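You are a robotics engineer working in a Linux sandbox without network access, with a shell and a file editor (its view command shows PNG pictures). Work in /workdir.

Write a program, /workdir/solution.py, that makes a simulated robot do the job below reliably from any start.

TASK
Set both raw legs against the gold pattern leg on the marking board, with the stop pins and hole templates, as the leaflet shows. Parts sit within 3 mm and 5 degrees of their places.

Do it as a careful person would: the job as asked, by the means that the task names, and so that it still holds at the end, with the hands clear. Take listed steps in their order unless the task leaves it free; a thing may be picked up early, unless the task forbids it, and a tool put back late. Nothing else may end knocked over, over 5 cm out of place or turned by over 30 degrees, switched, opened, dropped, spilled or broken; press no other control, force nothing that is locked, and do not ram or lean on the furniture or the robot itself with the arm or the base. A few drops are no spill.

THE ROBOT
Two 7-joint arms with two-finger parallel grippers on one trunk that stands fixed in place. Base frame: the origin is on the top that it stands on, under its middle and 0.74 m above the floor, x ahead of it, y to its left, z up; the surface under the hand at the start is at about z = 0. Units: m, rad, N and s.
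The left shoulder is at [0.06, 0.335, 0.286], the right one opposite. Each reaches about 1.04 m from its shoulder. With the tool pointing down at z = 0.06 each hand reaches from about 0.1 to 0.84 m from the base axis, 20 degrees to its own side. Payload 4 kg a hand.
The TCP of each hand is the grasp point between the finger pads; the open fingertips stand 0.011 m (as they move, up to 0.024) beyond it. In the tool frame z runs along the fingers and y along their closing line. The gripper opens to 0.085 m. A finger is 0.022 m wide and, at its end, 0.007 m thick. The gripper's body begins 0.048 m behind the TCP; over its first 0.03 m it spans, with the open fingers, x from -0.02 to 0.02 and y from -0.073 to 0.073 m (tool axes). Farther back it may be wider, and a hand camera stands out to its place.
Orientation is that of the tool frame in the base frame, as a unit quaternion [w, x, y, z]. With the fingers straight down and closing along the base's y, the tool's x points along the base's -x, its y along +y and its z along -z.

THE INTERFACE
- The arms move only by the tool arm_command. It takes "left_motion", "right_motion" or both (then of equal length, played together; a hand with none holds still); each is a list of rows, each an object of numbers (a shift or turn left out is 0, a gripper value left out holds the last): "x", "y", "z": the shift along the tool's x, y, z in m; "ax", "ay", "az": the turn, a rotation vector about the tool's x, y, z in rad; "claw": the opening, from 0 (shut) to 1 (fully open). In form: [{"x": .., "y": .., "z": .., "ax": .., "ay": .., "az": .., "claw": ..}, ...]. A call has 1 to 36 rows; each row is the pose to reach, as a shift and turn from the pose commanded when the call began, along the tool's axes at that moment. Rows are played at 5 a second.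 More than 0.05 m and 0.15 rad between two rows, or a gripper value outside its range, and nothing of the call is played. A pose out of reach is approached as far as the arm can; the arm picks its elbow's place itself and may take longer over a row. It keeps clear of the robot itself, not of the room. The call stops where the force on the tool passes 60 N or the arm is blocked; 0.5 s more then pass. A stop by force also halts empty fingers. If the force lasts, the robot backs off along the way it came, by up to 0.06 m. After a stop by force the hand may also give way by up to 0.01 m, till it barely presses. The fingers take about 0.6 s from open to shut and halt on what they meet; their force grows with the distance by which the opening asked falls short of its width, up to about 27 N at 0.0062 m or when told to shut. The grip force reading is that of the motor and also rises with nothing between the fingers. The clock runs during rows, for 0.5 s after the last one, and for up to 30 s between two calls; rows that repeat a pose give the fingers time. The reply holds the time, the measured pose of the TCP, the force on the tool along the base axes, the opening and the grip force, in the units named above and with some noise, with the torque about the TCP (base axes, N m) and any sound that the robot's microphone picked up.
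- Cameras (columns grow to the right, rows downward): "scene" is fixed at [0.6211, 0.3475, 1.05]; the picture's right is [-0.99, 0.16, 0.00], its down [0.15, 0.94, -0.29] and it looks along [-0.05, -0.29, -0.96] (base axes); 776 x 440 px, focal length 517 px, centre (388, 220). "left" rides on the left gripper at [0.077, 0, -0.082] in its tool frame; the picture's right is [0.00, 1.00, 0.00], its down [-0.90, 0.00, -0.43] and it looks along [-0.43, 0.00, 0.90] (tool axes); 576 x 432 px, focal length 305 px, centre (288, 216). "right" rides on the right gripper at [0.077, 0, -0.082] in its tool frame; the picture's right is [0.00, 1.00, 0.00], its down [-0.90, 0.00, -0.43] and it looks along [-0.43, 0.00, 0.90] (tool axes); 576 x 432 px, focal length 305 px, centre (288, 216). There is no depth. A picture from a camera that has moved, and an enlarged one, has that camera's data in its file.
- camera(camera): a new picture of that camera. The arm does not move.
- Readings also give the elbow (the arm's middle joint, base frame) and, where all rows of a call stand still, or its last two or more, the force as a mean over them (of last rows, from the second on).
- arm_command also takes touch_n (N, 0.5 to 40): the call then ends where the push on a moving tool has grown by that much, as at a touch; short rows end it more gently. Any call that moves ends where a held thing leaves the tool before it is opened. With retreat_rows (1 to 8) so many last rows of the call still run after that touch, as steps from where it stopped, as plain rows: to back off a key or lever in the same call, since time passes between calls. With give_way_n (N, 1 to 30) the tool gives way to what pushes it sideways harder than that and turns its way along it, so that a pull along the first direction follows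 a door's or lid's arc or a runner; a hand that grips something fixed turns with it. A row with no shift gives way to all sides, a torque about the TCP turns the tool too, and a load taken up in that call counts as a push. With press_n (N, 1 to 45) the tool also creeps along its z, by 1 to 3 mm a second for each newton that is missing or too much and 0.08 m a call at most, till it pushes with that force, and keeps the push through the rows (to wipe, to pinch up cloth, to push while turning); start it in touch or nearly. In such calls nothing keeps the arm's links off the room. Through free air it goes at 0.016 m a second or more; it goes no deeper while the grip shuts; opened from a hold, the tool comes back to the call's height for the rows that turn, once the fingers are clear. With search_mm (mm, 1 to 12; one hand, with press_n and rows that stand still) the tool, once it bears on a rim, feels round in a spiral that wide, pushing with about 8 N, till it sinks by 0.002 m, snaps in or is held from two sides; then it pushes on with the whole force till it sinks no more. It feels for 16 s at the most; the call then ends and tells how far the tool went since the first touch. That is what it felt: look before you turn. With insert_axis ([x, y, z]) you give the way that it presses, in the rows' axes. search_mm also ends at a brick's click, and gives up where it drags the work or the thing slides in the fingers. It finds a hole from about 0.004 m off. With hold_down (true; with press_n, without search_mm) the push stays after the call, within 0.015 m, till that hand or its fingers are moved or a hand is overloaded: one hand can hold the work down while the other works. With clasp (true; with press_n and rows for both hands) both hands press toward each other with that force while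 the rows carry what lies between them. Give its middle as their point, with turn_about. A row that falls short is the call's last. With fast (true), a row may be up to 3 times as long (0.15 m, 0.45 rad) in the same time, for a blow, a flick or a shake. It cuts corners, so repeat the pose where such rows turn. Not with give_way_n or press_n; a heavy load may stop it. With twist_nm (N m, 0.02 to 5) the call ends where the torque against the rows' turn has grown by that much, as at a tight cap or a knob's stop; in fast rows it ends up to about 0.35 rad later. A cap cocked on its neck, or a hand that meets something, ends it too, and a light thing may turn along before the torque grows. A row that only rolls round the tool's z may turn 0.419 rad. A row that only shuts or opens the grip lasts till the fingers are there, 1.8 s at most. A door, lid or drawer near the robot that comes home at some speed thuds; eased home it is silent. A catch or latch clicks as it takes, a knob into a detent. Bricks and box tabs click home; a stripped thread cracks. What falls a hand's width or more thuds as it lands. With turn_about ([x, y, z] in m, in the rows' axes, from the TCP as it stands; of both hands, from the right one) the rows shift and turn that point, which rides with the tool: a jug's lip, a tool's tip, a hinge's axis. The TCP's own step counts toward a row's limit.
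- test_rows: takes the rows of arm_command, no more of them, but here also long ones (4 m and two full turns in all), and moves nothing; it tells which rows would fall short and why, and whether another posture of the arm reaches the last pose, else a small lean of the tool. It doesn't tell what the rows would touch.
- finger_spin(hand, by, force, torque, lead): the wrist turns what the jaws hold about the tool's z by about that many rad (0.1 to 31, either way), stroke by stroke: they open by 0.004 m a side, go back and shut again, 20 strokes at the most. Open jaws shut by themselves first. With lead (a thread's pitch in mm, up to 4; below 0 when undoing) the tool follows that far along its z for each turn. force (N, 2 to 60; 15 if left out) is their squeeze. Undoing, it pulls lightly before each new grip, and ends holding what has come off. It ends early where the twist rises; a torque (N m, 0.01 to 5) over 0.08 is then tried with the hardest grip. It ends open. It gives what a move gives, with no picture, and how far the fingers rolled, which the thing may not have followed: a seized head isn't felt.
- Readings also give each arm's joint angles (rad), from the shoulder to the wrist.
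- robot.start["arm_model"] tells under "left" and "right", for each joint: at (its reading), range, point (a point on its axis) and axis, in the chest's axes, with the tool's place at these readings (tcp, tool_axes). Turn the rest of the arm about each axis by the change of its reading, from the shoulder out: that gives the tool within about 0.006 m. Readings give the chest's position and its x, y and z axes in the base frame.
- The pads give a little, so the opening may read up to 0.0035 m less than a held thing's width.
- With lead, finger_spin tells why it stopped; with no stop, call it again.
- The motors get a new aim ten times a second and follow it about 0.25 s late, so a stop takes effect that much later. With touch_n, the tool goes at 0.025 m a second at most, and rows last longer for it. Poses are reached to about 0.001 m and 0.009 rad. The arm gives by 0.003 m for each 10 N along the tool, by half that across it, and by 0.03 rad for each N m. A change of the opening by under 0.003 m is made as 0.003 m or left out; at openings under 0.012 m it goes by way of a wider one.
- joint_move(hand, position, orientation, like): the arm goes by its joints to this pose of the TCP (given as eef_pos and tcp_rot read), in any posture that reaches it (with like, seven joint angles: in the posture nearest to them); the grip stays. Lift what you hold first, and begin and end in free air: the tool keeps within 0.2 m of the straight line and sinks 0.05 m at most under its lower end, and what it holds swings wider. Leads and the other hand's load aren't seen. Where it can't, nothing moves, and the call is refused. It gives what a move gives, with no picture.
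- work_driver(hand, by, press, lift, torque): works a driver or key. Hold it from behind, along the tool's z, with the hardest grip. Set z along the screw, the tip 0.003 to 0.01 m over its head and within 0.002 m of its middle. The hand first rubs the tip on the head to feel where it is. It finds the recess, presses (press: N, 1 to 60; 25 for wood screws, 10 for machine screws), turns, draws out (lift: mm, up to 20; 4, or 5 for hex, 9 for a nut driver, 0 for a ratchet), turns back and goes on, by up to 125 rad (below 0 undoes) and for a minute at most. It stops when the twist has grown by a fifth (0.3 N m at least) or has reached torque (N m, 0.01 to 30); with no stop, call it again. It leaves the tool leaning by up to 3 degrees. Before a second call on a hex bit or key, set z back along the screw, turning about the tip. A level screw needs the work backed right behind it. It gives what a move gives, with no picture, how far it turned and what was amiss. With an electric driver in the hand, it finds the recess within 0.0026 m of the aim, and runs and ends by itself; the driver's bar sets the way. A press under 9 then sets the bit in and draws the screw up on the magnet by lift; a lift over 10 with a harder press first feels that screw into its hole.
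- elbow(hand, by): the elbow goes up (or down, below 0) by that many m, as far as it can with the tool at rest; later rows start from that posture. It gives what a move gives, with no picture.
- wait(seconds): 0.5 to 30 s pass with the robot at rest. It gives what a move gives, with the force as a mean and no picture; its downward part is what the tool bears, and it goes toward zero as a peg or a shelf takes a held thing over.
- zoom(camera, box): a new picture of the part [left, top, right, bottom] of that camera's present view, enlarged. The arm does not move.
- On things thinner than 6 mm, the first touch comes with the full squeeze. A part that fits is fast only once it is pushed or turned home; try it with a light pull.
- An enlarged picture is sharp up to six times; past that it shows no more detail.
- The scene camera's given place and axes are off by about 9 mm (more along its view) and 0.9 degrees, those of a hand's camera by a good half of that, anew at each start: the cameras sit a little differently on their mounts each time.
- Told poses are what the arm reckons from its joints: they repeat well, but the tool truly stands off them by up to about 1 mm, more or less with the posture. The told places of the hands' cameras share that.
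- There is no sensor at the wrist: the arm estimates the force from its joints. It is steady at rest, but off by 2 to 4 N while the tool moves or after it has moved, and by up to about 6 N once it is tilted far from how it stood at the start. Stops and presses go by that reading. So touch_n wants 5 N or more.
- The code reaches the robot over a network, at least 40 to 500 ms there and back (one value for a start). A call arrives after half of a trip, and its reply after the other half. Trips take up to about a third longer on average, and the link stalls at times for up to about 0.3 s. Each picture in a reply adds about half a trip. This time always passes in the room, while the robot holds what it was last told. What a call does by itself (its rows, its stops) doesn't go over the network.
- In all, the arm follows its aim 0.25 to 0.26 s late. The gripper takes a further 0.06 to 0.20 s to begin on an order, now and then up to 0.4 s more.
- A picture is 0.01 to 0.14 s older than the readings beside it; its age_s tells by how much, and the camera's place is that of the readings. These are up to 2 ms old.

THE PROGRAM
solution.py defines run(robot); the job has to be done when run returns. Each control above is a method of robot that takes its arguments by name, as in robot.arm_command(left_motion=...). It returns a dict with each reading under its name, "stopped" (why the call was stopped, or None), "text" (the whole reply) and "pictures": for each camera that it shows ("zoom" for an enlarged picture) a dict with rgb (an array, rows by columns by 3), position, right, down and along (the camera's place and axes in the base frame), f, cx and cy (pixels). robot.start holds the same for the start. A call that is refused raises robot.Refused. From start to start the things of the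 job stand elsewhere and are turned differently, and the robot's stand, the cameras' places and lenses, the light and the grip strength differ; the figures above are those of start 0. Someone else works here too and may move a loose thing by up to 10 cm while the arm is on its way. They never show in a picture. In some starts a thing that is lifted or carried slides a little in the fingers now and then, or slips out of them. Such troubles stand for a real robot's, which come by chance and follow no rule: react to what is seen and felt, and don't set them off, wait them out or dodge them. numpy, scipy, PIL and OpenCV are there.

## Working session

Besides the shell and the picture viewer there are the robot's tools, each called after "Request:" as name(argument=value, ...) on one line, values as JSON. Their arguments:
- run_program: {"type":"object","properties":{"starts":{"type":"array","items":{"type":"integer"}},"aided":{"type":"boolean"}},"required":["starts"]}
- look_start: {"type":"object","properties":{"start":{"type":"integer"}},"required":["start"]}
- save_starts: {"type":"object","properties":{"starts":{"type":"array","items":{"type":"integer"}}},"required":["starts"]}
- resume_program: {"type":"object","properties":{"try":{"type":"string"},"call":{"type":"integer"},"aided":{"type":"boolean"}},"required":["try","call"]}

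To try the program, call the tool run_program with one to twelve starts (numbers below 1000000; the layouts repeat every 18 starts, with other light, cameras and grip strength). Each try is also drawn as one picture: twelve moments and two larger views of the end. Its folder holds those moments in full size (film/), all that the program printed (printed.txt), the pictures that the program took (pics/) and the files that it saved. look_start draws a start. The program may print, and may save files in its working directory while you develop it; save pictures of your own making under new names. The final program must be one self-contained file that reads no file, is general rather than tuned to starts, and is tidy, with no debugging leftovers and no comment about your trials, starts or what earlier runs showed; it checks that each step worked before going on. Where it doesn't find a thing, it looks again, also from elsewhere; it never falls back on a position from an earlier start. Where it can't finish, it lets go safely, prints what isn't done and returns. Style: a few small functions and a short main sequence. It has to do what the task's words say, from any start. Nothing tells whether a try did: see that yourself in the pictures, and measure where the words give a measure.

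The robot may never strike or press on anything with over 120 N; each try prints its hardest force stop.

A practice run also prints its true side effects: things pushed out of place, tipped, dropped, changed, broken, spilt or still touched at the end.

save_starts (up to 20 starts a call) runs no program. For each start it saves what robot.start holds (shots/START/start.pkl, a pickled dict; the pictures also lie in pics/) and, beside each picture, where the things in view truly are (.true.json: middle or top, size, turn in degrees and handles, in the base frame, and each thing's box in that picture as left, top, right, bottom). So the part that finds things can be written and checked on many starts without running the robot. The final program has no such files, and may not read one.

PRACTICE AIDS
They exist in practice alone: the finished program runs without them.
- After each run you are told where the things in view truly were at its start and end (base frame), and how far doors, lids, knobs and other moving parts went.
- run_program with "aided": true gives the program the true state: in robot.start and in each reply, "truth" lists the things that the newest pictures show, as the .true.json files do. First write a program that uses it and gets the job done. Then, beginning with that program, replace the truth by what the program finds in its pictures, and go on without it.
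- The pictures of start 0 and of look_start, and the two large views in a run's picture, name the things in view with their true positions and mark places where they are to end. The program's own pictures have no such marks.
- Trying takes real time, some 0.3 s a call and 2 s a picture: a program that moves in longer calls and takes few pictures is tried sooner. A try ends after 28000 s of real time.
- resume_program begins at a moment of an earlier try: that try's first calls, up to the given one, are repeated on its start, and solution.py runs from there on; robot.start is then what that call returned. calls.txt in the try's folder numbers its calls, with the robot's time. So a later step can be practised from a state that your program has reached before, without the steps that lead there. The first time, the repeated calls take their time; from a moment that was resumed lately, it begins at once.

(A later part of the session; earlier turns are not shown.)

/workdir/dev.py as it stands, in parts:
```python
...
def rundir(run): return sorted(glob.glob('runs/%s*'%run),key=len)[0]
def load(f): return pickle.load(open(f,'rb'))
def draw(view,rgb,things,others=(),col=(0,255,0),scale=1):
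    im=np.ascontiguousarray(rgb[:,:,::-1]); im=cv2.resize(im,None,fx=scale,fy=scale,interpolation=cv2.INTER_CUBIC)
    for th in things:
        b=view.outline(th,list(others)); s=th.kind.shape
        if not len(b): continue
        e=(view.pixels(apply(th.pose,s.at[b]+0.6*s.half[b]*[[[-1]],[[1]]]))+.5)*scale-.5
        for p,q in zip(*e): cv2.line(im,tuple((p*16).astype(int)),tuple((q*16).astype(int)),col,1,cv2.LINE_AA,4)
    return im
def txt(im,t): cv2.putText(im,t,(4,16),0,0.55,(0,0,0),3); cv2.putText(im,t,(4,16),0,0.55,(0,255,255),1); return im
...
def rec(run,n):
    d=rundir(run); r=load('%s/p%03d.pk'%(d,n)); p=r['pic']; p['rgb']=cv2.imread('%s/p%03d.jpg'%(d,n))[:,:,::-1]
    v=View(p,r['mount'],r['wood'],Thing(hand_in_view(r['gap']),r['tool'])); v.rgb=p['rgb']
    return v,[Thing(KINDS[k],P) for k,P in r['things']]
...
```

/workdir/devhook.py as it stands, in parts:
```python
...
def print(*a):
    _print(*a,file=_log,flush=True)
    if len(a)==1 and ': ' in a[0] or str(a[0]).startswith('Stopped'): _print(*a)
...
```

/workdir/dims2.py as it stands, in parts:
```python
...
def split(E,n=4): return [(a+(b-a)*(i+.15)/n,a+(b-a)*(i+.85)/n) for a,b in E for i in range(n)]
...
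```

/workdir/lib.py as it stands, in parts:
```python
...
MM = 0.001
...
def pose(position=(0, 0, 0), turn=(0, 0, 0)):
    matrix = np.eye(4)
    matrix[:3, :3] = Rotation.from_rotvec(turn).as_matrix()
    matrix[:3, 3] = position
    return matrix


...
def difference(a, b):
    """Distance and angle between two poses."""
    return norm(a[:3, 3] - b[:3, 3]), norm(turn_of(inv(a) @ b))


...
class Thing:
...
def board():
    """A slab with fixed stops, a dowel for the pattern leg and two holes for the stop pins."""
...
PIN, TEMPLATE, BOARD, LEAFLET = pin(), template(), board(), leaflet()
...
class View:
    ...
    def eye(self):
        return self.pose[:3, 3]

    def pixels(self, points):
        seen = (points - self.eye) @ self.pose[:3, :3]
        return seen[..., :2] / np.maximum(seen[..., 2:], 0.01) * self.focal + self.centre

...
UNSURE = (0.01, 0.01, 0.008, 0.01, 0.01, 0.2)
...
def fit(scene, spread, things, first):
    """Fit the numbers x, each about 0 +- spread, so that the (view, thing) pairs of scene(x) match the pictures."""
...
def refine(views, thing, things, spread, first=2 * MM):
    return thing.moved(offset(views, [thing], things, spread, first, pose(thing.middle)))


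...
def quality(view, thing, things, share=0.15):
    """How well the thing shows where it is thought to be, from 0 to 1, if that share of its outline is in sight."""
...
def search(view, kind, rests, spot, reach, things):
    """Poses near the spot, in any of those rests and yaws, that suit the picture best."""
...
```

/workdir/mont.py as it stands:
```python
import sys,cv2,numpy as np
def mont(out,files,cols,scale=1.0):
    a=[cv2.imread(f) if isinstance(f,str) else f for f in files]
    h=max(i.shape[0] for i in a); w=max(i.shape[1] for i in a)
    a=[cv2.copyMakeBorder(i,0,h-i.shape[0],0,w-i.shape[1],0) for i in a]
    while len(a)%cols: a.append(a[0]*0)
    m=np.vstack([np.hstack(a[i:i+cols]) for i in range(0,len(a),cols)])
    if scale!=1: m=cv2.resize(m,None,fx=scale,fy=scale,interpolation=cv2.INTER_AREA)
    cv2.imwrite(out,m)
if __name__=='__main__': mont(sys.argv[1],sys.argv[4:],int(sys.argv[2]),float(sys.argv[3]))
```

```bash
cd /workdir && head -70 runs/031_start80/log.txt | cut -c1-220; grep -h "^calib" runs/029_start*/log.txt | cut -c1-140 | awk 'NR%4==3 || NR%4==0' | head -30; cat dev.py | head -60
```

```text
  travel left [402. 126. 348.] tilt 0 elbow 6 j [ 0.5  0.2  0.   1.5  0.   1.4 -1.9] t 30.9 call 6 cpu 0.0
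    identify marking board [359. -55.  13.] p1/2 OK marking board [351.2 -55.3  15.2] yaw -0.0 tilt 0.5 [0.86 0.86 0.59 0.59]
      SWING off #13 [0.    0.004] [-1.57 -0.01  0.    1.45  0.    1.69 -0.  ] [-1.25, -0.016, 0.319, 1.463, 0.005, 1.691, 0.003]
  travel right [  60. -640.  436.] tilt 0 elbow 7 j [-1.2 -0.   0.3  1.5  0.   1.7  0. ] t 41.1 call 13 cpu 0.1
  travel left [415.  56. 360.] tilt 0 elbow 6 j [ 0.7  0.3 -0.   1.3  0.   1.5 -1.7] t 42.6 call 14 cpu 0.0
  travel left [ 231. -100.  361.] tilt 0 elbow 10 j [ 1.2  0.4 -0.   1.2  0.   1.5  1.6] t 57.3 call 21 cpu 0.1
calib left [ 2.7 -1.5 -0.7] [ 4.2 -3.8 -4.9] marking board [350.  -55.5  13. ] yaw 0.1 tilt 0.0 wood [4.44 0.23 0.35]
      SWING off #32 [0.001 0.003] [-1.57 -0.01 -0.    1.45 -0.    1.69  0.  ] [-1.157, -0.014, 0.414, 1.459, 0.003, 1.698, 0.003]
  travel left [ 60. 640. 436.] tilt 0 elbow 7 j [-1.2 -0.   0.4  1.5  0.   1.7  0. ] t 75.9 call 32 cpu 0.3
      SWING off #36 [0.001 0.004] [ 0.15  0.   -0.    1.76 -0.    1.37  0.46] [-0.323, 0.014, -0.475, 1.756, 0.007, 1.368, 0.456]
  travel right [252.  27. 361.] tilt 0 elbow 8 j [ 1.1  0.2 -0.   1.4  0.   1.5  1.4] t 92.3 call 39 cpu 0.2
  travel right [ 414. -166.  361.] tilt 0 elbow 3 j [ 0.5  0.2  0.   1.5 -0.   1.5 -1.5] t 104.7 call 45 cpu 0.1
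calib right [ 1.1 -0.7  2.2] [ 0.   0.6 -3.3] marking board [345.6 -52.5  13. ] yaw -0.3 tilt 0.0 wood [4.51 0.18 0.31]
  travel right [550. -16. 319.] tilt 30 elbow 1 j [ 0.9  0.6  0.   1.1  0.5  1.4 -1.6] t 108.9 call 49 cpu 0.0
    identify leaflet [656. -82.  15.] p11/12 OK leaflet [633.7 -38.3 132.5] yaw -2.5 tilt 0.0[FALSE err [ -1. -10.  -1.] y-94 t0] [0.5  0.43 0.28 0.24]
    identify gold pattern leg [ 499. -336.   15.] p11/13 OK gold pattern leg [ 501.  -342.    88.9] yaw -104.0 tilt 0.0[TRUE err [ 1. -7. -0.] y-104 t0] [0.7  0.7  0.69 0.37]
    identify hole template [ 353. -303.   11.] p11/14 OK hole template [ 354.5 -304.8   11. ] yaw 58.0 tilt 0.0[TRUE err [ 0. -6. -0.] y58 t0] [0.77 0.77 0.77 0.77]
    identify stop pin [ 353. -273.   15.] p11/15 OK stop pin [ 373.2 -251.    28. ] yaw 10.1 tilt 0.0[TRUE err [ 0. -6.  0.] y178 t0] [0.61 0.61 0.61 0.61]
    identify stop pin [473.  21.  15.] p11/16 no [0.5  0.5  0.46 0.46]
    identify stop pin [473.   0.  15.] p11/17 no [0.48 0.26 0.22 0.22]
  travel right [500. -16. 321.] tilt 30 elbow 2 j [ 0.9  0.5  0.   1.2  0.5  1.4 -1.7] t 118.4 call 57 cpu 0.0
    locate ok gold pattern leg [ 500.5 -342.3   88.9] yaw -104.9 tilt 0.0 [-0.5 -0.3  0. ] mm [-0.  -0.  -0.9] deg p18:0.70 [TRUE err [ 1. -7. -0.] y-104 t0]
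    locate ok hole template [ 354.2 -305.2   11. ] yaw 58.0 tilt 0.0 [-0.3 -0.4  0. ] mm [-0.   0.   0.1] deg p18:0.77 [TRUE err [ 0. -6. -0.] y58 t0]
    locate ok stop pin [ 373.1 -251.5   28. ] yaw 9.6 tilt 0.0 [-0.1 -0.6 -0. ] mm [ 0.   0.  -0.5] deg p18:0.79 [TRUE err [ 0. -7.  0.] y178 t0]
    identify stop pin [ 360. -285.   15.] p18/19 no [0.57 0.52 0.22 0.  ]
    identify stop pin [ 471. -126.   15.] p18/20 no [0.41 0.35 0.08 0.08]
    identify stop pin [ 312. -246.   15.] p18/21 no [0.42 0.35 0.34 0.33]
    identify stop pin [ 471. -150.   15.] p18/22 no [0.31 0.   0.   0.  ]
  travel right [ 333. -294.  320.] tilt 30 elbow 3 j [ 0.7  0.   0.1  1.9  0.5  1.5 -2.2] t 127.4 call 65 cpu 0.0
    locate ok gold pattern leg [ 499.  -341.3   88.9] yaw -104.4 tilt 0.0 [-1.6  1.   0. ] mm [-0.  -0.   0.6] deg p23:0.68 [TRUE err [-1. -6. -0.] y-104 t0]
    locate ok hole template [ 353.3 -304.6   11. ] yaw 57.9 tilt 0.0 [-0.9  0.7  0. ] mm [-0.   0.  -0.2] deg p23:0.78 [TRUE err [-1. -6. -0.] y58 t0]
    locate ok stop pin [ 372. -251.   28.] yaw 9.4 tilt 0.0 [-1.1  0.5 -0. ] mm [ 0.  -0.  -0.2] deg p23:0.77 [TRUE err [-1. -6.  0.] y178 t0]
    identify pin block [ 279. -282.   11.] p23/24 OK pin block [ 278.9 -285.8   11. ] yaw -90.3 tilt 0.0[TRUE err [-1. -6.  0.] y-90 t0] [0.66 0.66 0.66 0.66]
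    identify hole template [ 299. -409.   11.] p23/25 OK hole template [ 305.2 -414.6   11. ] yaw 51.8 tilt 0.0[TRUE err [-2. -7. -0.] y52 t0] [0.91 0.91 0.91 0.9 ]
    identify stop pin [ 279. -261.   30.] p23/26 no [0.11 0.11 0.   0.  ]
    identify stop pin [ 279. -311.   30.] p23/27 no [0.05 0.05 0.05 0.05]
    identify stop pin [ 347. -196.   15.] p23/28 OK stop pin [ 345.  -207.5   28. ] yaw -179.1 tilt 0.0[TRUE err [ 0. -7.  0.] y133 t0] [0.58 0.58 0.58 0.58]
      SWING off #75 [0.001 0.002] [-1.57 -0.01  0.    1.45  0.    1.69 -0.  ] [-1.185, -0.017, 0.384, 1.461, 0.005, 1.695, -0.003]
  travel right [  60. -640.  437.] tilt 0 elbow 7 j [-1.2 -0.   0.4  1.5  0.   1.7 -0. ] t 143.9 call 75 cpu 0.2
      SWING off #78 [0.001 0.003] [-0.03  0.01  0.    1.91  0.45  1.39 -1.89] [-0.417, 0.026, -0.394, 1.897, 0.454, 1.391, -1.894]
      SWING off #79 [0.001 0.005] [ 0.5   0.01  0.    1.91  0.45  1.39 -1.89] [0.19, 0.026, -0.314, 1.899, 0.454, 1.393, -1.901]
  travel left [317. 196. 320.] tilt 30 elbow 8 j [ 0.9  0.1 -0.1  1.9  0.5  1.5 -2.1] t 158.6 call 80 cpu 0.2
    identify raw leg [344. 170.  15.] p29/30 OK raw leg [355.5 172.2  88.9] yaw -40.8 tilt 0.0[FALSE err [  6. -10.  -0.] y-41 t0] [0.78 0.78 0.78 0.66]
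    identify raw leg [465. 384.  15.] p29/31 OK raw leg [462.3 392.2  88.9] yaw -23.2 tilt 0.0[FALSE err [  4. -11.  -0.] y-23 t0] [0.65 0.64 0.44 0.4 ]
  travel left [345. -53.  91.] tilt 0 elbow 38 j [ 0.8  0.7 -0.2  1.7  0.2  0.8 -1.8] t 171.5 call 87 cpu 0.1
  travel left [346. -52.  90.] tilt 0 elbow 48 j [ 0.8  0.7 -0.3  1.7  0.2  0.8  1.7] t 189.7 call 98 cpu 0.1
calib left [-0.6 -5.1 -2.3] [ 1.3 -7.2 -3.3] marking board [346.7 -51.2  13. ] yaw -0.1 tilt 0.0 wood [4.44 0.23 0.35]
  travel left [ 60. 640. 435.] tilt 0 elbow 6 j [-1.4 -0.   0.2  1.5  0.   1.7  0. ] t 215.6 call 109 cpu 0.4
  travel right [348. -52.  91.] tilt 0 elbow 67 j [ 0.5  0.6 -0.4  2.   0.3  0.7  1.4] t 238.6 call 119 cpu 0.4
  travel right [347. -50.  91.] tilt 0 elbow 53 j [ 1.   0.5  0.4  2.  -0.3  0.7 -1.5] t 252.4 call 127 cpu 0.1
calib right [0.6 1.  1.6] [-1.  -2.9 -5.9] marking board [345.8 -48.7  13. ] yaw -0.2 tilt 0.0 wood [4.51 0.18 0.31]
  travel right [ 402. -205.  320.] tilt 30 elbow 9 j [ 1.4  0.1  0.7  1.9  0.5  1.2 -1.7] t 258.4 call 131 cpu 0.0
    locate ok gold pattern leg [ 502.7 -339.4   88.9] yaw -104.2 tilt 0.0 [ 3.8  1.9 -0. ] mm [-0.  -0.   0.2] deg p40:0.74 [TRUE err [ 3. -4. -0.] y-104 t0]
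    locate ok hole template [ 355.5 -303.    11. ] yaw 54.1 tilt 0.0 [2.1 1.5 0. ] mm [-0.   0.  -3.7] deg p40:0.68 [TRUE err [ 1. -4. -0.] y58 t0]
    locate ok stop pin [ 375.1 -247.9   28. ] yaw 9.5 tilt 0.0 [ 3.1  3.2 -0. ] mm [-0.   0.   0.1] deg p40:0.76 [TRUE err [ 2. -3.  0.] y178 t0]
    locate ok hole template [ 305.4 -416.    11. ] yaw 56.4 tilt 0.0 [ 0.1 -1.4  0. ] mm [0.  0.  4.6] deg p40:0.51 [TRUE err [-2. -8. -0.] y52 t0]
    locate ok stop pin [ 347.8 -204.8   28. ] yaw -178.8 tilt 0.0 [ 2.8  2.7 -0. ] mm [0.  0.  0.3] deg p40:0.77 [TRUE err [ 3. -4.  0.] y133 t0]
CHOOSE gold pattern leg direct right gold pattern leg [ 502.7 -339.4   88.9] yaw -104.2 tilt 0.0 cost 4.2 tilt 0/0 w16 cpu 0.1
      #133 [ 401.8 -205.   320. ] F [-0.4, 1.9, -0.3] gap 25.6 
  travel right [ 472. -296.  230.] tilt 0 elbow 40 j [ 0.4  0.3  0.4  1.7 -0.2  1.1  1.4] t 268.4 call 136 cpu 0.1
    locate ok gold pattern leg [ 504.  -333.4   88.9] yaw -104.1 tilt 0.0 [1.3 5.9 0. ] mm [-0.   0.   0.1] deg p41:0.61 p42:0.75 [TRUE err [ 4.  2. -0.] y-104 t0]
      #139 [ 473.2 -290.6  204.9] F [-0.1, 0.9, 1.8] gap 25.6 
    locate ok gold pattern leg [ 503.9 -333.6   88.9] yaw -104.1 tilt 0.0 [-0.1 -0.2  0. ] mm [-0.  0.  0.] deg p43:0.69 p44:0.78 [TRUE err [ 4.  1. -0.] y-104 t0]
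      #142 [ 473.1 -290.9  170.7] F [-0.2, 1.2, 2.6] gap 25.6 
      #143 [ 472.7 -291.   170.5] F [0.2, 2.3, 2.5] gap 16.0 
    lifted [ 473.7 -291.   202.1] drag 0 F [-0.5, 1.4, -7.5]
  travel right [335. -52. 217.] tilt 0 elbow 34 j [ 1.1  0.3  0.4  1.8 -0.1  1.  -0.7] t 286.4 call 147 cpu 0.2
    sight load [ 3.7  0.2 -0.6] mm [ 0.5 -0.5 -0.3] deg to go [ -3.6   0.5 -30.5] mm [-0.2  0.3  0.3] deg p46:0.86 [TRUE err [ 4. -2.  0.] y180 t1]
      #150 [334.6 -50.2 204. ] F [1.4, 1.0, -5.6] gap 16.0 
    sight load [ 0.2 -0.3  0.1] mm [-0. -0.  0.] deg to go [ -1.9  -1.4 -17.5] mm [-0.3 -0.1 -0.2] deg p48:0.86 [TRUE err [ 4. -2.  0.] y-180 t0]
calib left [ 0.6 -0.5  0.9] [-6.4  0.7 -5.4] marking board [554.5   4.4  13. ] yaw -90.0 tilt 0.0 wood [4.53 0.19 0.22]
calib right [ 3.3 -2.8  5.2] [-7.2 -7.   0.2] marking board [555.7   3.5  13. ] yaw -90.0 tilt 0.0 wood [4.51 0.18 0.21]
calib left [ 2.6 -0.1 -8.8] [ 3.8  0.3 -1.7] marking board [345.5   5.   13. ] yaw 0.3 tilt 0.0 wood [4.38 0.33 0.27]
calib right [ 2.9 -3.   3. ] [ 8.9 -5.   0.9] marking board [343.3   5.5  13. ] yaw 0.0 tilt 0.0 wood [4.63 0.22 0.25]
calib left [-0.5  0.2  7.4] [-1.8 -3.  -5.1] marking board [ 294.8 -194.7   13. ] yaw 0.4 tilt 0.0 wood [4.4  0.22 0.3 ]
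calib right [-0.3  4.6 -4.8] [ 4.4  3.4 -0.9] marking board [ 294.5 -196.3   13. ] yaw -0.3 tilt 0.0 wood [4.5  0.22 0.29]
calib left [ 1.9  2.1 -6.6] [ 3.8  3.3 -1.8] marking board [344.8 -95.6  13. ] yaw 0.3 tilt 0.0 wood [4.68 0.2  0.18]
calib right [-0.4 -1.9  7.7] [-2.8 -9.3  3.4] marking board [346.1 -95.   13. ] yaw 0.2 tilt 0.0 wood [4.73 0.21 0.24]
calib left [-1.6  0.4 -0.1] [ -0.1  10.5 -12.9] marking board [505.  -44.5  13. ] yaw -90.1 tilt 0.0 wood [4.7  0.19 0.25]
calib right [ 1.1 -2.4 -3.1] [-4.4 -0.5  3. ] marking board [503.3 -42.9  13. ] yaw -90.4 tilt 0.0 wood [4.83 0.2  0.25]
calib left [-0.7  2.7  2.4] [-9.2  4.1 -3.2] marking board [293.8 -46.5  13. ] yaw 0.5 tilt 0.0 wood [4.61 0.23 0.34]
calib right [7.  3.8 8.4] [11.1  3.1  1.4] marking board [295.6 -45.8  13. ] yaw 0.1 tilt 0.0 wood [4.59 0.25 0.34]
calib left [ 1.3 -1.9 -2.5] [-5.2 -7.5 -5.6] marking board [344.6 -45.9  13. ] yaw 0.1 tilt 0.0 wood [4.61 0.21 0.26]
calib right [-1.5  0.9 -7.5] [  7.4 -11.2  -6.5] marking board [346.5 -44.9  13. ] yaw -0.1 tilt 0.0 wood [4.69 0.23 0.22]
calib left [-2.9 -2.   2.7] [-0.3 -4.4  0.1] marking board [345.2 104.1  13. ] yaw -0.0 tilt 0.0 wood [4.43 0.22 0.27]
calib right [-1.1 -4.4  9.9] [-2.5  1.7  3.4] marking board [346.6 105.3  13. ] yaw -0.2 tilt 0.0 wood [4.56 0.22 0.28]
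calib left [ 4.4 -1.2  6.3] [ 4.2 -2.7 -4.2] marking board [ 294.1 -245.6   13. ] yaw 0.3 tilt 0.0 wood [4.28 0.26 0.31]
calib right [2.9 1.1 4.1] [-7.6 -1.6 -6.3] marking board [ 295.5 -246.4   13. ] yaw 0.2 tilt 0.0 wood [4.9  0.25 0.27]
calib left [ -0.9   3.5 -11.3] [ -0.4   7.1 -14.2] marking board [ 344.  -196.2   13. ] yaw 0.3 tilt 0.0 wood [4.24 0.27 0.31]
calib right [7.  3.6 0.9] [ 1.5 -2.5 -6.8] marking board [ 346.4 -196.7   13. ] yaw -0.0 tilt 0.0 wood [4.63 0.25 0.31]
calib left [2.9 3.7 5.6] [ 7.2  2.3 -5.8] marking board [343.  -95.6  13. ] yaw 0.0 tilt 0.0 wood [4.51 0.24 0.32]
calib right [-1.1 -2.5 -2.3] [4.3 4.5 8.6] marking board [344.8 -96.6  13. ] yaw -0.4 tilt 0.0 wood [4.75 0.25 0.3 ]
calib left [-3.4 -3.2  2.1] [-1.7 -2.9 -2.1] marking board [ 343.3 -194.6   13. ] yaw 0.2 tilt 0.0 wood [4.54 0.19 0.27]
calib right [ 0.   5.4 -3.5] [-4.4 -1.4 -5.1] marking board [ 343.6 -196.1   13. ] yaw 0.1 tilt 0.0 wood [4.54 0.2  0.25]
from lib import *
import lib,pickle,glob,time,json
from mont import mont
np.set_printoptions(precision=3,suppress=True,linewidth=170)
def rundir(run): return sorted(glob.glob('runs/%s*'%run),key=len)[0]
def load(f): return pickle.load(open(f,'rb'))
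def draw(view,rgb,things,others=(),col=(0,255,0),scale=1):
    im=np.ascontiguousarray(rgb[:,:,::-1]); im=cv2.resize(im,None,fx=scale,fy=scale,interpolation=cv2.INTER_CUBIC)
    for th in things:
        b=view.outline(th,list(others)); s=th.kind.shape
        if not len(b): continue
        e=(view.pixels(apply(th.pose,s.at[b]+0.6*s.half[b]*[[[-1]],[[1]]]))+.5)*scale-.5
        for p,q in zip(*e): cv2.line(im,tuple((p*16).astype(int)),tuple((q*16).astype(int)),col,1,cv2.LINE_AA,4)
    return im
def txt(im,t): cv2.putText(im,t,(4,16),0,0.55,(0,0,0),3); cv2.putText(im,t,(4,16),0,0.55,(0,255,255),1); return im
def desc(th):
    p=th.pose; return '%s %s yaw %.1f tilt %.1f'%(th.kind.name,(th.middle*1000).round(1),np.degrees(np.arctan2(p[1,0],p[0,0])),np.degrees(np.arccos(min(1,p[2,2]))))
KINDS={k.name:k for k in (GOLD,RAW,PIN,TEMPLATE,BLOCK,LEAFLET,BOARD,WALL,STAND)}
def rec(run,n):
    d=rundir(run); r=load('%s/p%03d.pk'%(d,n)); p=r['pic']; p['rgb']=cv2.imread('%s/p%03d.jpg'%(d,n))[:,:,::-1]
    v=View(p,r['mount'],r['wood'],Thing(hand_in_view(r['gap']),r['tool'])); v.rgb=p['rgb']
    return v,[Thing(KINDS[k],P) for k,P in r['things']]
def show(run,ns,cols=3,scale=1,out='v/a.png',plain=False):
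    d=rundir(run); F=load(d+'/fits.pk'); ims=[]
    for n in ns:
        v,th=rec(run,n); fs=[f for f in F if f[0]==n]
        best={}
        for f in fs:
            key=(f[1],)+tuple((f[2][:2,3]/0.08).round())
            if key not in best or f[3]>best[key][3]: best[key]=f
        T=[Thing(KINDS[f[1]],f[2]) for f in best.values()]
        oth=[t for t in th if all(t.kind is not x.kind or norm(t.middle-x.middle)>0.02 for x in T)]
        ims.append(txt(draw(v,v.rgb,[] if plain else T,oth,scale=scale),'p%d '%n+' '.join('%.2f'%f[3] for f in best.values())))
    mont(out,ims,cols)
```

```bash
cd /workdir && cat > cal1.py <<'EOF'
from dev import *
import sys
run=sys.argv[1]; ns=list(map(int,sys.argv[2:]))
ims=[]
for n in ns:
    v,th=rec(run,n)
    last=rec(run,40)
    print(n,v.eye,v.focal)
    ims.append(txt(draw(v,v.rgb,[t for t in last[1] if t.kind is BOARD],[]),'p%d'%n))
mont('v/a.png',ims,2)
EOF
python3 cal1.py 031_start80 4 6 33 35
```

```text
4 [0.454 0.121 0.442] 597.0
6 [ 0.158 -0.127  0.442] 629.8
33 [ 0.406 -0.006  0.172] 304.7
35 [ 0.271 -0.078  0.171] 304.7
```

View /workdir/v/a.png

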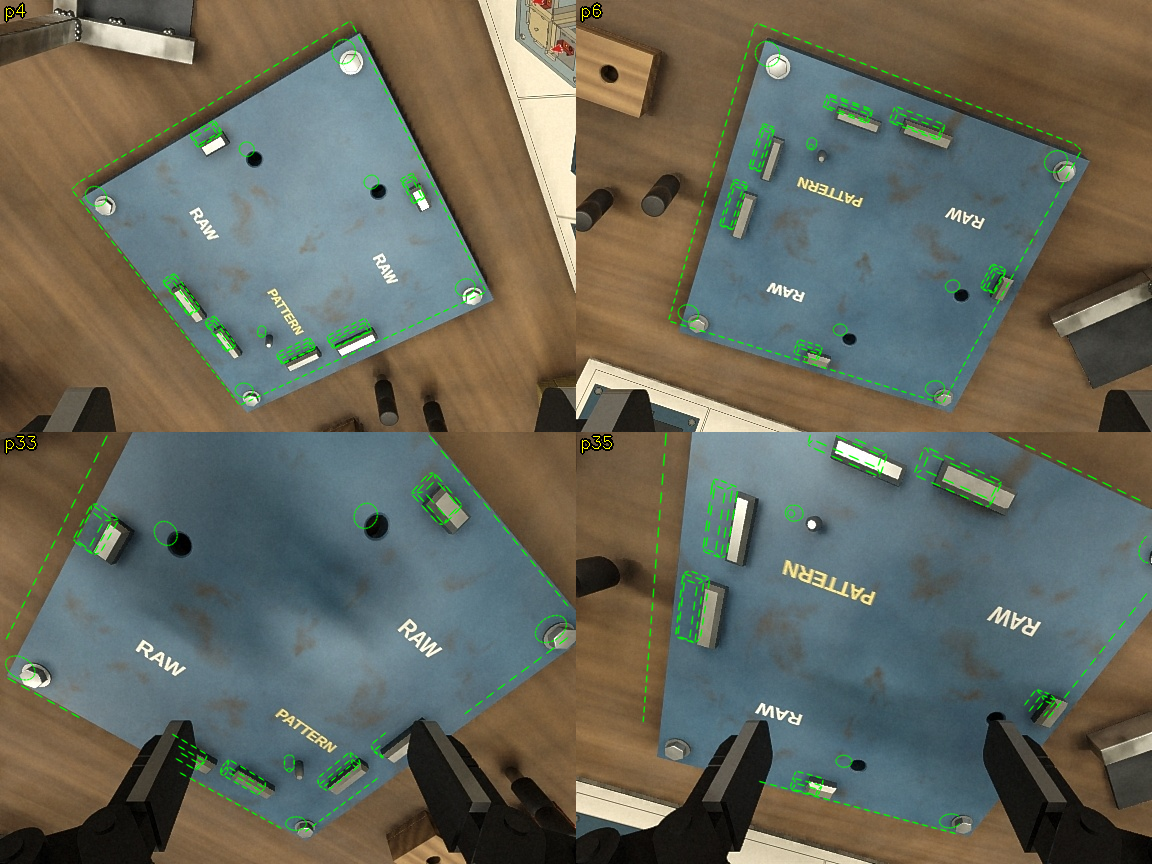

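```bash
cd /workdir && cat > cal2.py <<'EOF'
from dev import *
import sys,re
from scipy.optimize import least_squares
SPREAD=np.array([0.004, 0.004, 0.007, 0.01, 0.01, 0.01, 0.01, 0.01, 0.02])
def sets(run):
    d=rundir(run); out=[]
    ns=[4,6,8,10]; n=11
    while len(ns)<8:
        r=load('%s/p%03d.pk'%(d,n))
        if r['pic']['position'][2]<0.2: ns.append(n+1); n+=2
        else: n+=1
    return [(ns[0:2],ns[4:6]),(ns[2:4],ns[6:8])]
def mk(views,mount,first):
    def scene(x):
        for view in views: view.pose=view.told@mount@pose(x[:3],x[3:6])
        return [(view,Thing(BOARD,first@pose((x[6],x[7],0),(0,0,x[8])))) for view in views]
    return scene
def old(views,mount,first,things,f=8*MM):
    sc=mk(views,mount,first); x=fit(sc,SPREAD,things,f); b=sc(x)[0][1]
    return mount@pose(x[:3],x[3:6]),b.pose,[quality(v,b,[t for t in things if t.kind is not BOARD]) for v in views]
def wide(views,mount,first,things):
    m,b,q=old(views,mount,first,things,25*MM)
    return old(views,m,b,things,6*MM)
def wide1(views,mount,first,things): return old(views,mount,first,things,20*MM)
def thrice(views,mount,first,things):
    for f in (30,15,6): mount,first,q=old(views,mount,first,things,f*MM)
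    return mount,first,q
if __name__=='__main__':
  rng=np.random.default_rng(1)
  runs=sorted(x.split('/')[1] for x in glob.glob('runs/029_*')+glob.glob('runs/031_*'))
  for run in runs:
    for far,near in sets(run):
        V=[rec(run,n) for n in far+near]; views=[v for v,_ in V]; things=V[0][1]; first=[t for t in things if t.kind is BOARD][0].pose
        told=[v.told.copy() for v in views]
        m0,b0,_=thrice(views[:2],np.eye(4),first,things); m0,b0,q0=thrice(views,m0,b0,V[2][1])
        line='%s %s b %s q %s |'%(run,(m0[:3,3]*1000).round(1),(b0[:2,3]*1000).round(1),np.round(q0,2))
        errs=[np.linalg.inv(m0)]+[pose(rng.normal(size=3)*(.006,.006,.01),rng.normal(size=3)*.012) for _ in range(6)]
        for meth in (old,wide1,wide,thrice):
            e=[]
            for k,err in enumerate(errs):
                for v,t in zip(views,told): v.told=t@m0@err
                f=b0@pose(np.r_[-(views[0].told[:3,3]-(told[0]@m0)[:3,3])[:2]*-1,0]) if k else first
                m,b,q=meth(views[:2],np.eye(4),f,things)
                e.append(norm((err@m)[:2,3])*1000)
            line+=' %s %s'%(meth.__name__,' '.join('%.0f'%x for x in e))
        print(line,flush=True)
EOF
OMP_NUM_THREADS=1 timeout 570 python3 cal2.py
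```

```text
029_start54 [ 0.6 -0.6  0.9] b [554.4   4.4] q [0.54 0.64 0.46 0.47] | old 3 5 3 3 3 18 15 wide1 3 1 3 3 3 18 13 wide 2 2 2 3 2 8 13 thrice 2 2 2 3 2 6 9
029_start54 [ 3.3 -2.9  5.2] b [555.6   3.6] q [0.58 0.65 0.41 0.44] | old 2 10 1 8 3 1 6 wide1 2 1 1 1 3 1 1 wide 1 1 1 1 2 1 1 thrice 1 1 1 1 2 1 1
029_start55 [ 2.6 -0.  -8.7] b [345.5   5. ] q [0.7  0.61 0.5  0.34] | old 1 4 1 3 4 1 2 wide1 1 4 1 1 4 1 2 wide 1 4 2 0 4 1 3 thrice 1 4 2 0 4 0 3
029_start55 [ 3.1 -2.9  3. ] b [343.3   5.5] q [0.59 0.65 0.41 0.53] | old 2 10 2 12 7 2 11 wide1 2 3 2 15 2 2 5 wide 2 3 1 13 1 2 1 thrice 1 3 1 8 1 2 1
029_start56 [-0.5  0.2  7.3] b [ 294.8 -194.7] q [0.81 0.58 0.54 0.4 ] | old 1 4 3 6 3 1 12 wide1 1 1 3 3 3 1 8 wide 1 2 3 3 2 1 8 thrice 1 2 3 3 2 1 8
029_start56 [-0.3  4.6 -4.9] b [ 294.4 -196.3] q [0.66 0.61 0.43 0.47] | old 1 4 1 13 5 5 0 wide1 1 2 2 8 4 2 0 wide 1 1 2 1 3 1 1 thrice 1 2 2 1 3 1 1
029_start57 [ 1.9  2.2 -6.3] b [344.9 -95.5] q [0.8  0.67 0.58 0.4 ] | old 0 1 1 11 2 2 10 wide1 0 1 1 4 2 3 2 wide 1 1 1 4 1 2 2 thrice 1 1 2 4 1 2 2
029_start57 [-0.4 -2.   7.7] b [346.1 -95.1] q [0.7  0.64 0.54 0.53] | old 1 2 0 6 5 7 1 wide1 1 2 1 2 6 1 1 wide 1 1 1 2 7 0 1 thrice 1 1 1 2 1 0 1
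029_start59 [-2.3  0.7  0.6] b [504.7 -44.6] q [0.65 0.72 0.47 0.39] | old 4 8 2 2 9 6 14 wide1 4 1 2 2 5 1 10 wide 3 1 2 2 4 1 8 thrice 3 1 2 1 4 0 2
029_start59 [ 1.2 -2.3 -3. ] b [503.3 -42.9] q [0.56 0.65 0.46 0.58] | old 1 4 7 4 6 4 1 wide1 1 2 2 4 2 1 1 wide 1 3 2 3 2 1 1 thrice 1 3 2 3 2 1 1
029_start61 [-0.5  2.4  2.1] b [293.8 -46.6] q [0.68 0.53 0.47 0.34] | old 1 3 7 7 2 4 2 wide1 1 3 4 2 2 4 2 wide 1 2 4 1 2 4 3 thrice 1 2 4 1 1 4 3
029_start61 [7.1 3.7 8.4] b [295.6 -45.9] q [0.62 0.65 0.43 0.54] | old 5 1 2 8 9 1 8 wide1 2 1 2 6 8 1 1 wide 1 1 1 2 3 1 1 thrice 1 1 1 1 2 1 1
029_start62 [ 1.4 -1.9 -2.5] b [344.6 -45.9] q [0.77 0.66 0.6  0.44] | old 1 7 7 8 2 11 7 wide1 1 7 4 3 2 3 2 wide 1 1 1 3 1 2 1 thrice 0 1 1 3 1 1 1
029_start62 [-1.4  0.8 -7.4] b [346.5 -44.9] q [0.68 0.62 0.52 0.46] | old 1 1 1 3 8 5 3 wide1 1 1 1 3 4 1 2 wide 1 2 1 2 3 2 1 thrice 2 2 1 2 3 2 1
029_start64 [-2.8 -1.9  2.7] b [345.3 104.1] q [0.78 0.69 0.58 0.5 ] | old 1 3 6 6 14 16 7 wide1 1 3 6 3 10 11 1 wide 1 2 7 1 10 9 1 thrice 1 2 1 1 7 1 1
029_start64 [-1.2 -4.6  9.8] b [346.5 105.3] q [0.6  0.68 0.45 0.53] | old 3 3 7 8 3 7 8 wide1 3 3 5 5 3 6 5 wide 3 3 2 2 2 5 5 thrice 2 2 2 2 2 5 4
029_start65 [ 4.3 -1.2  6.5] b [ 294.2 -245.6] q [0.71 0.7  0.54 0.42] | old 1 10 6 6 7 4 3 wide1 1 7 2 5 6 2 4 wide 2 3 3 3 4 3 3 thrice 3 3 3 3 3 3 3
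029_start65 [3.  1.  4.1] b [ 295.5 -246.4] q [0.57 0.62 0.55 0.44] | old 1 10 2 5 7 1 8 wide1 1 1 1 4 3 1 7 wide 1 1 1 3 3 1 1 thrice 1 1 1 3 3 1 2
029_start67 [ -0.9   3.5 -11.3] b [ 344.  -196.2] q [0.8  0.58 0.53 0.35] | old 3 8 4 9 9 2 4 wide1 3 7 4 7 5 1 3 wide 3 2 5 1 4 2 3 thrice 3 2 5 2 4 2 3
029_start67 [6.9 3.6 1. ] b [ 346.4 -196.7] q [0.67 0.65 0.53 0.47] | old 0 5 4 10 25 17 1 wide1 0 3 2 7 25 4 1 wide 1 3 1 5 26 2 1 thrice 1 3 1 1 26 2 1
029_start70 [2.9 3.7 5.6] b [343.  -95.6] q [0.78 0.66 0.56 0.5 ] | old 1 6 2 3 9 3 7 wide1 1 3 2 1 1 3 2 wide 1 2 2 2 1 2 2 thrice 1 1 2 2 1 2 2
029_start70 [-1.1 -2.5 -2.3] b [344.7 -96.6] q [0.6  0.63 0.53 0.53] | old 1 7 8 12 2 4 12 wide1 1 2 3 9 2 3 5 wide 1 2 4 9 2 2 2 thrice 2 2 4 1 2 1 1
029_start71 [-3.4 -3.1  2.1] b [ 343.3 -194.6] q [0.78 0.59 0.53 0.38] | old 2 11 5 8 9 1 0 wide1 2 9 3 2 2 1 0 wide 1 9 1 3 2 1 1 thrice 1 8 1 3 2 1 1
029_start71 [-0.1  5.4 -3.5] b [ 343.6 -196.1] q [0.68 0.59 0.5  0.41] | old 5 2 2 3 2 9 8 wide1 3 3 3 2 4 3 5 wide 1 3 1 1 3 3 3 thrice 1 3 2 1 3 3 3
031_start80 [-5.7 -5.  -3. ] b [345.5 -47.9] q [0.74 0.59 0.54 0.4 ] | old 9 4 9 3 3 13 12 wide1 2 4 2 2 2 13 10 wide 2 3 2 2 1 12 9 thrice 2 3 2 2 1 8 8
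031_start80 [-2.3  4.1  3.1] b [346.3 -46. ] q [0.63 0.63 0.47 0.38] | old 6 5 8 7 12 3 2 wide1 2 5 6 7 5 3 2 wide 1 5 6 0 5 2 2 thrice 1 5 3 0 5 2 3
```

```bash
cd /workdir && grep -B1 "!! take .* is not where" runs/02[89]_*/log.txt | grep "LOST" | cut -c1-250; echo; grep "LOST" runs/02[89]_*/log.txt | grep -c TRUE;  grep "LOST" runs/02[89]_*/log.txt | grep  TRUE | cut -c1-230 | head -40
```

```text
runs/028_start40/log.txt-    locate LOST hole template [465.4  67.4  11. ] yaw -21.8 tilt 0.0 [0. 0. 0.] mm [ 0.  0. -0.] deg p124:0.00 p125:0.00 [FALSE err [-69. -31.  -0.] y-24 t0]
runs/028_start42/log.txt-    locate LOST hole template [386.  133.7   9. ] yaw 109.3 tilt 90.0 [0. 0. 0.] mm [-0.  0. -0.] deg p180:0.00 p181:0.00 [FALSE err [-51.  37.  -0.] y80 t90]
runs/028_start45/log.txt-    locate LOST raw leg [302.9 218.2  88.9] yaw -94.2 tilt 0.0 [0. 0. 0.] mm [-0. -0.  0.] deg p51:0.01 p52:0.00 [FALSE err [-60. -29.  -0.] y-94 t0]
runs/028_start51/log.txt-    locate LOST raw leg [400.5 109.6  88.9] yaw 59.5 tilt 0.0 [0. 0. 0.] mm [-0. -0. -0.] deg p116:0.03 p117:0.02 [FALSE err [53. 56. -0.] y54 t0]
runs/028_start52/log.txt-    locate LOST stop pin [ 221.6 -230.     8. ] yaw 5.0 tilt 90.0 [0. 0. 0.] mm [-0.  0.  0.] deg p222:0.00 p223:0.00 [FALSE err [-23.  70.  -0.] y156 t90]
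runs/029_start54/log.txt-    locate LOST gold pattern leg [ 347.6 -120.3   88.9] yaw 76.3 tilt 0.0 [0. 0. 0.] mm [ 0. -0.  0.] deg p75:0.00 p76:0.00 [FALSE err [92. 13. -0.] y71 t0]
runs/029_start56/log.txt-    locate LOST raw leg [414.4  -4.4  88.9] yaw -144.3 tilt 0.0 [0. 0. 0.] mm [ 0. -0.  0.] deg p92:0.02 p93:0.01 [FALSE err [-22. -51.  -0.] y-146 t0]

7
runs/028_start36/log.txt:    locate LOST gold pattern leg [ 343.4 -118.4   88.9] yaw 76.4 tilt 0.0 [0. 0. 0.] mm [ 0. -0. -0.] deg p49:0.35 [TRUE err [-4.  2. -0.] y76 t0]
runs/028_start36/log.txt:    locate LOST gold pattern leg [ 343.4 -118.4   88.9] yaw 76.4 tilt 0.0 [0. 0. 0.] mm [ 0. -0. -0.] deg p50:0.19 [TRUE err [-4.  2. -0.] y76 t0]
runs/028_start36/log.txt:    locate LOST pin block [316.8  65.3  11. ] yaw -180.0 tilt 0.0 [0. 0. 0.] mm [ 0. -0.  0.] deg p63:0.39 [TRUE err [-3. -5. -0.] y180 t0]
runs/028_start36/log.txt:    locate LOST pin block [316.8  65.3  11. ] yaw -180.0 tilt 0.0 [0. 0. 0.] mm [ 0. -0.  0.] deg p64:0.44 [TRUE err [-3. -5. -0.] y180 t0]
runs/028_start52/log.txt:    locate LOST pin block [ 161.5 -242.2   11. ] yaw 101.4 tilt 0.0 [0. 0. 0.] mm [ 0.  0. -0.] deg p312:0.36 [TRUE err [ 0. -0. -0.] y-79 t0]
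runs/028_start52/log.txt:    locate LOST pin block [ 161.4 -242.1   11. ] yaw 101.3 tilt 0.0 [0. 0. 0.] mm [0. 0. 0.] deg p383:0.43 [TRUE err [ 0. -0. -0.] y-79 t0]
runs/029_start54/log.txt:    locate LOST pin block [318.4  66.1  11. ] yaw 0.1 tilt 0.0 [0. 0. 0.] mm [-0. -0.  0.] deg p47:0.32 [TRUE err [-2. -4. -0.] y-180 t0]
```

```bash
cd /workdir && cat > cal3.py <<'EOF'
from cal2 import *
def apparent(view,board,things):
    candidates,step=search(view,BOARD,BOARD.rests,board.middle,0.04,things)
    fitted=[refine([view],thing,things,UNSURE,step) for thing in candidates]
    return max(fitted,key=lambda thing:quality(view,thing,things)-difference(thing.pose,board.pose)[1])
def new(views,mount,first,things):
    things=[t for t in things if t.kind is not BOARD]
    sc=mk(views,mount,first)
    seen=np.array([v.pixels(apparent(v,b,things).skin) for v,b in sc(np.zeros(9))])
    x=least_squares(lambda x:np.r_[(np.array([v.pixels(b.skin) for v,b in sc(x*SPREAD)])-seen).ravel()/10,x],np.zeros(9)).x*SPREAD
    b=sc(x)[0][1]
    return old(views,mount@pose(x[:3],x[3:6]),b.pose,things,4*MM)
if __name__=='__main__':
  rng=np.random.default_rng(1)
  runs=sorted(x.split('/')[1] for x in glob.glob('runs/029_*')+glob.glob('runs/031_*'))[int(sys.argv[1])::2]
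  for run in runs:
    for far,near in sets(run):
        V=[rec(run,n) for n in far+near]; views=[v for v,_ in V]; things=V[0][1]; first=[t for t in things if t.kind is BOARD][0].pose
        told=[v.told.copy() for v in views]
        m0,b0,_=thrice(views[:2],np.eye(4),first,things); m0,b0,q0=thrice(views,m0,b0,V[2][1])
        line='%s %s b %s |'%(run,(m0[:3,3]*1000).round(1),(b0[:2,3]*1000).round(1))
        errs=[np.linalg.inv(m0)]+[pose(rng.normal(size=3)*(.006,.006,.01),rng.normal(size=3)*.012) for _ in range(6)]
        e=[];e2=[]
        for k,err in enumerate(errs):
            for v,t in zip(views,told): v.told=t@m0@err
            f=b0@pose(np.r_[rng.normal(size=2)*0.009,0]) if k else first
            t0=time.time(); m,b,q=new(views[:2],np.eye(4),f,things); t0=time.time()-t0
            e.append(norm((err@m)[:2,3])*1000)
            m,b,q=old(views,m,b,[t for t in V[2][1] if t.kind is not BOARD]); e2.append(norm((err@m)[:3,3])*1000)
        print(line,' '.join('%.0f'%x for x in e),'|',' '.join('%.1f'%x for x in e2),'%.1fs'%t0,flush=True)
EOF
(OMP_NUM_THREADS=1 timeout 570 python3 cal3.py 0 > c0.txt &  OMP_NUM_THREADS=1 timeout 570 python3 cal3.py 1 > c1.txt; wait); cat c0.txt c1.txt
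```

```text
029_start54 [ 0.6 -0.6  0.9] b [554.4   4.4] | 3 2 3 3 3 5 4 | 0.0 0.0 0.0 0.1 0.0 0.1 0.1 1.2s
029_start54 [ 3.3 -2.9  5.2] b [555.6   3.6] | 1 1 2 1 1 2 1 | 0.1 0.0 0.0 0.0 0.1 0.1 0.0 1.3s
029_start56 [-0.5  0.2  7.3] b [ 294.8 -194.7] | 1 2 2 4 2 2 1 | 0.0 0.0 0.0 0.0 0.0 0.0 0.0 1.2s
029_start56 [-0.3  4.6 -4.9] b [ 294.4 -196.3] | 1 1 4 3 3 1 1 | 0.1 0.2 0.2 0.1 0.2 0.2 0.2 1.1s
029_start59 [-2.3  0.7  0.6] b [504.7 -44.6] | 4 3 2 1 1 1 1 | 1.0 1.0 1.0 0.9 0.9 1.0 1.0 1.3s
029_start59 [ 1.2 -2.3 -3. ] b [503.3 -42.9] | 1 1 2 2 2 1 2 | 0.1 0.1 0.1 0.0 0.1 0.1 0.1 1.2s
029_start62 [ 1.4 -1.9 -2.5] b [344.6 -45.9] | 1 1 2 2 4 0 2 | 0.0 0.0 0.0 0.0 0.1 0.0 0.0 1.1s
029_start62 [-1.4  0.8 -7.4] b [346.5 -44.9] | 1 4 2 1 1 3 2 | 0.1 0.1 0.1 0.0 0.0 0.1 0.1 1.2s
029_start65 [ 4.3 -1.2  6.5] b [ 294.2 -245.6] | 1 3 1 2 2 3 3 | 0.1 0.1 0.1 0.1 0.1 0.2 0.1 1.2s
029_start65 [3.  1.  4.1] b [ 295.5 -246.4] | 1 2 1 3 2 3 2 | 0.0 0.0 0.1 0.1 0.0 0.1 0.1 1.2s
029_start70 [2.9 3.7 5.6] b [343.  -95.6] | 1 3 3 2 2 2 1 | 0.0 0.1 0.0 0.1 0.1 0.1 0.1 1.0s
029_start70 [-1.1 -2.5 -2.3] b [344.7 -96.6] | 1 1 2 3 3 1 2 | 0.1 0.1 0.1 0.1 0.1 0.1 0.1 1.2s
031_start80 [-5.7 -5.  -3. ] b [345.5 -47.9] | 2 3 2 3 5 2 4 | 0.1 0.2 0.2 0.1 0.1 0.2 0.1 1.2s
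031_start80 [-2.3  4.1  3.1] b [346.3 -46. ] | 1 4 3 1 1 1 4 | 0.9 0.7 0.7 0.8 0.8 0.8 0.7 1.2s
029_start55 [ 2.6 -0.  -8.7] b [345.5   5. ] | 1 1 1 3 2 5 2 | 0.1 0.1 0.1 0.1 0.1 0.1 0.1 1.1s
029_start55 [ 3.1 -2.9  3. ] b [343.3   5.5] | 2 1 1 1 2 3 1 | 0.2 0.2 0.2 0.2 0.2 0.1 0.2 1.2s
029_start57 [ 1.9  2.2 -6.3] b [344.9 -95.5] | 1 2 2 4 2 2 1 | 0.2 0.2 0.2 0.2 0.2 0.2 0.2 1.1s
029_start57 [-0.4 -2.   7.7] b [346.1 -95.1] | 1 1 4 2 2 0 1 | 0.0 0.0 0.0 0.0 0.0 0.0 0.0 1.2s
029_start61 [-0.5  2.4  2.1] b [293.8 -46.6] | 1 1 3 2 1 1 1 | 0.3 0.3 0.3 0.3 0.3 0.3 0.3 1.1s
029_start61 [7.1 3.7 8.4] b [295.6 -45.9] | 1 2 2 1 1 2 2 | 0.0 0.1 0.1 0.1 0.0 0.1 0.1 1.2s
029_start64 [-2.8 -1.9  2.7] b [345.3 104.1] | 1 2 3 1 4 0 3 | 0.1 0.0 0.1 0.1 0.1 0.1 0.1 1.2s
029_start64 [-1.2 -4.6  9.8] b [346.5 105.3] | 3 4 4 3 1 3 4 | 0.1 0.0 0.2 0.0 0.0 0.1 0.2 1.1s
029_start67 [ -0.9   3.5 -11.3] b [ 344.  -196.2] | 3 3 2 2 3 2 3 | 0.0 0.1 0.1 0.1 0.0 0.1 0.1 1.2s
029_start67 [6.9 3.6 1. ] b [ 346.4 -196.7] | 0 3 0 4 3 2 3 | 0.2 0.0 0.2 0.1 0.1 0.4 0.1 1.1s
029_start71 [-3.4 -3.1  2.1] b [ 343.3 -194.6] | 2 3 3 2 2 2 1 | 0.0 0.1 0.0 0.1 0.0 0.0 0.1 1.1s
029_start71 [-0.1  5.4 -3.5] b [ 343.6 -196.1] | 1 1 1 2 2 1 1 | 0.1 0.1 0.1 0.1 0.1 0.1 0.1 1.2s
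```

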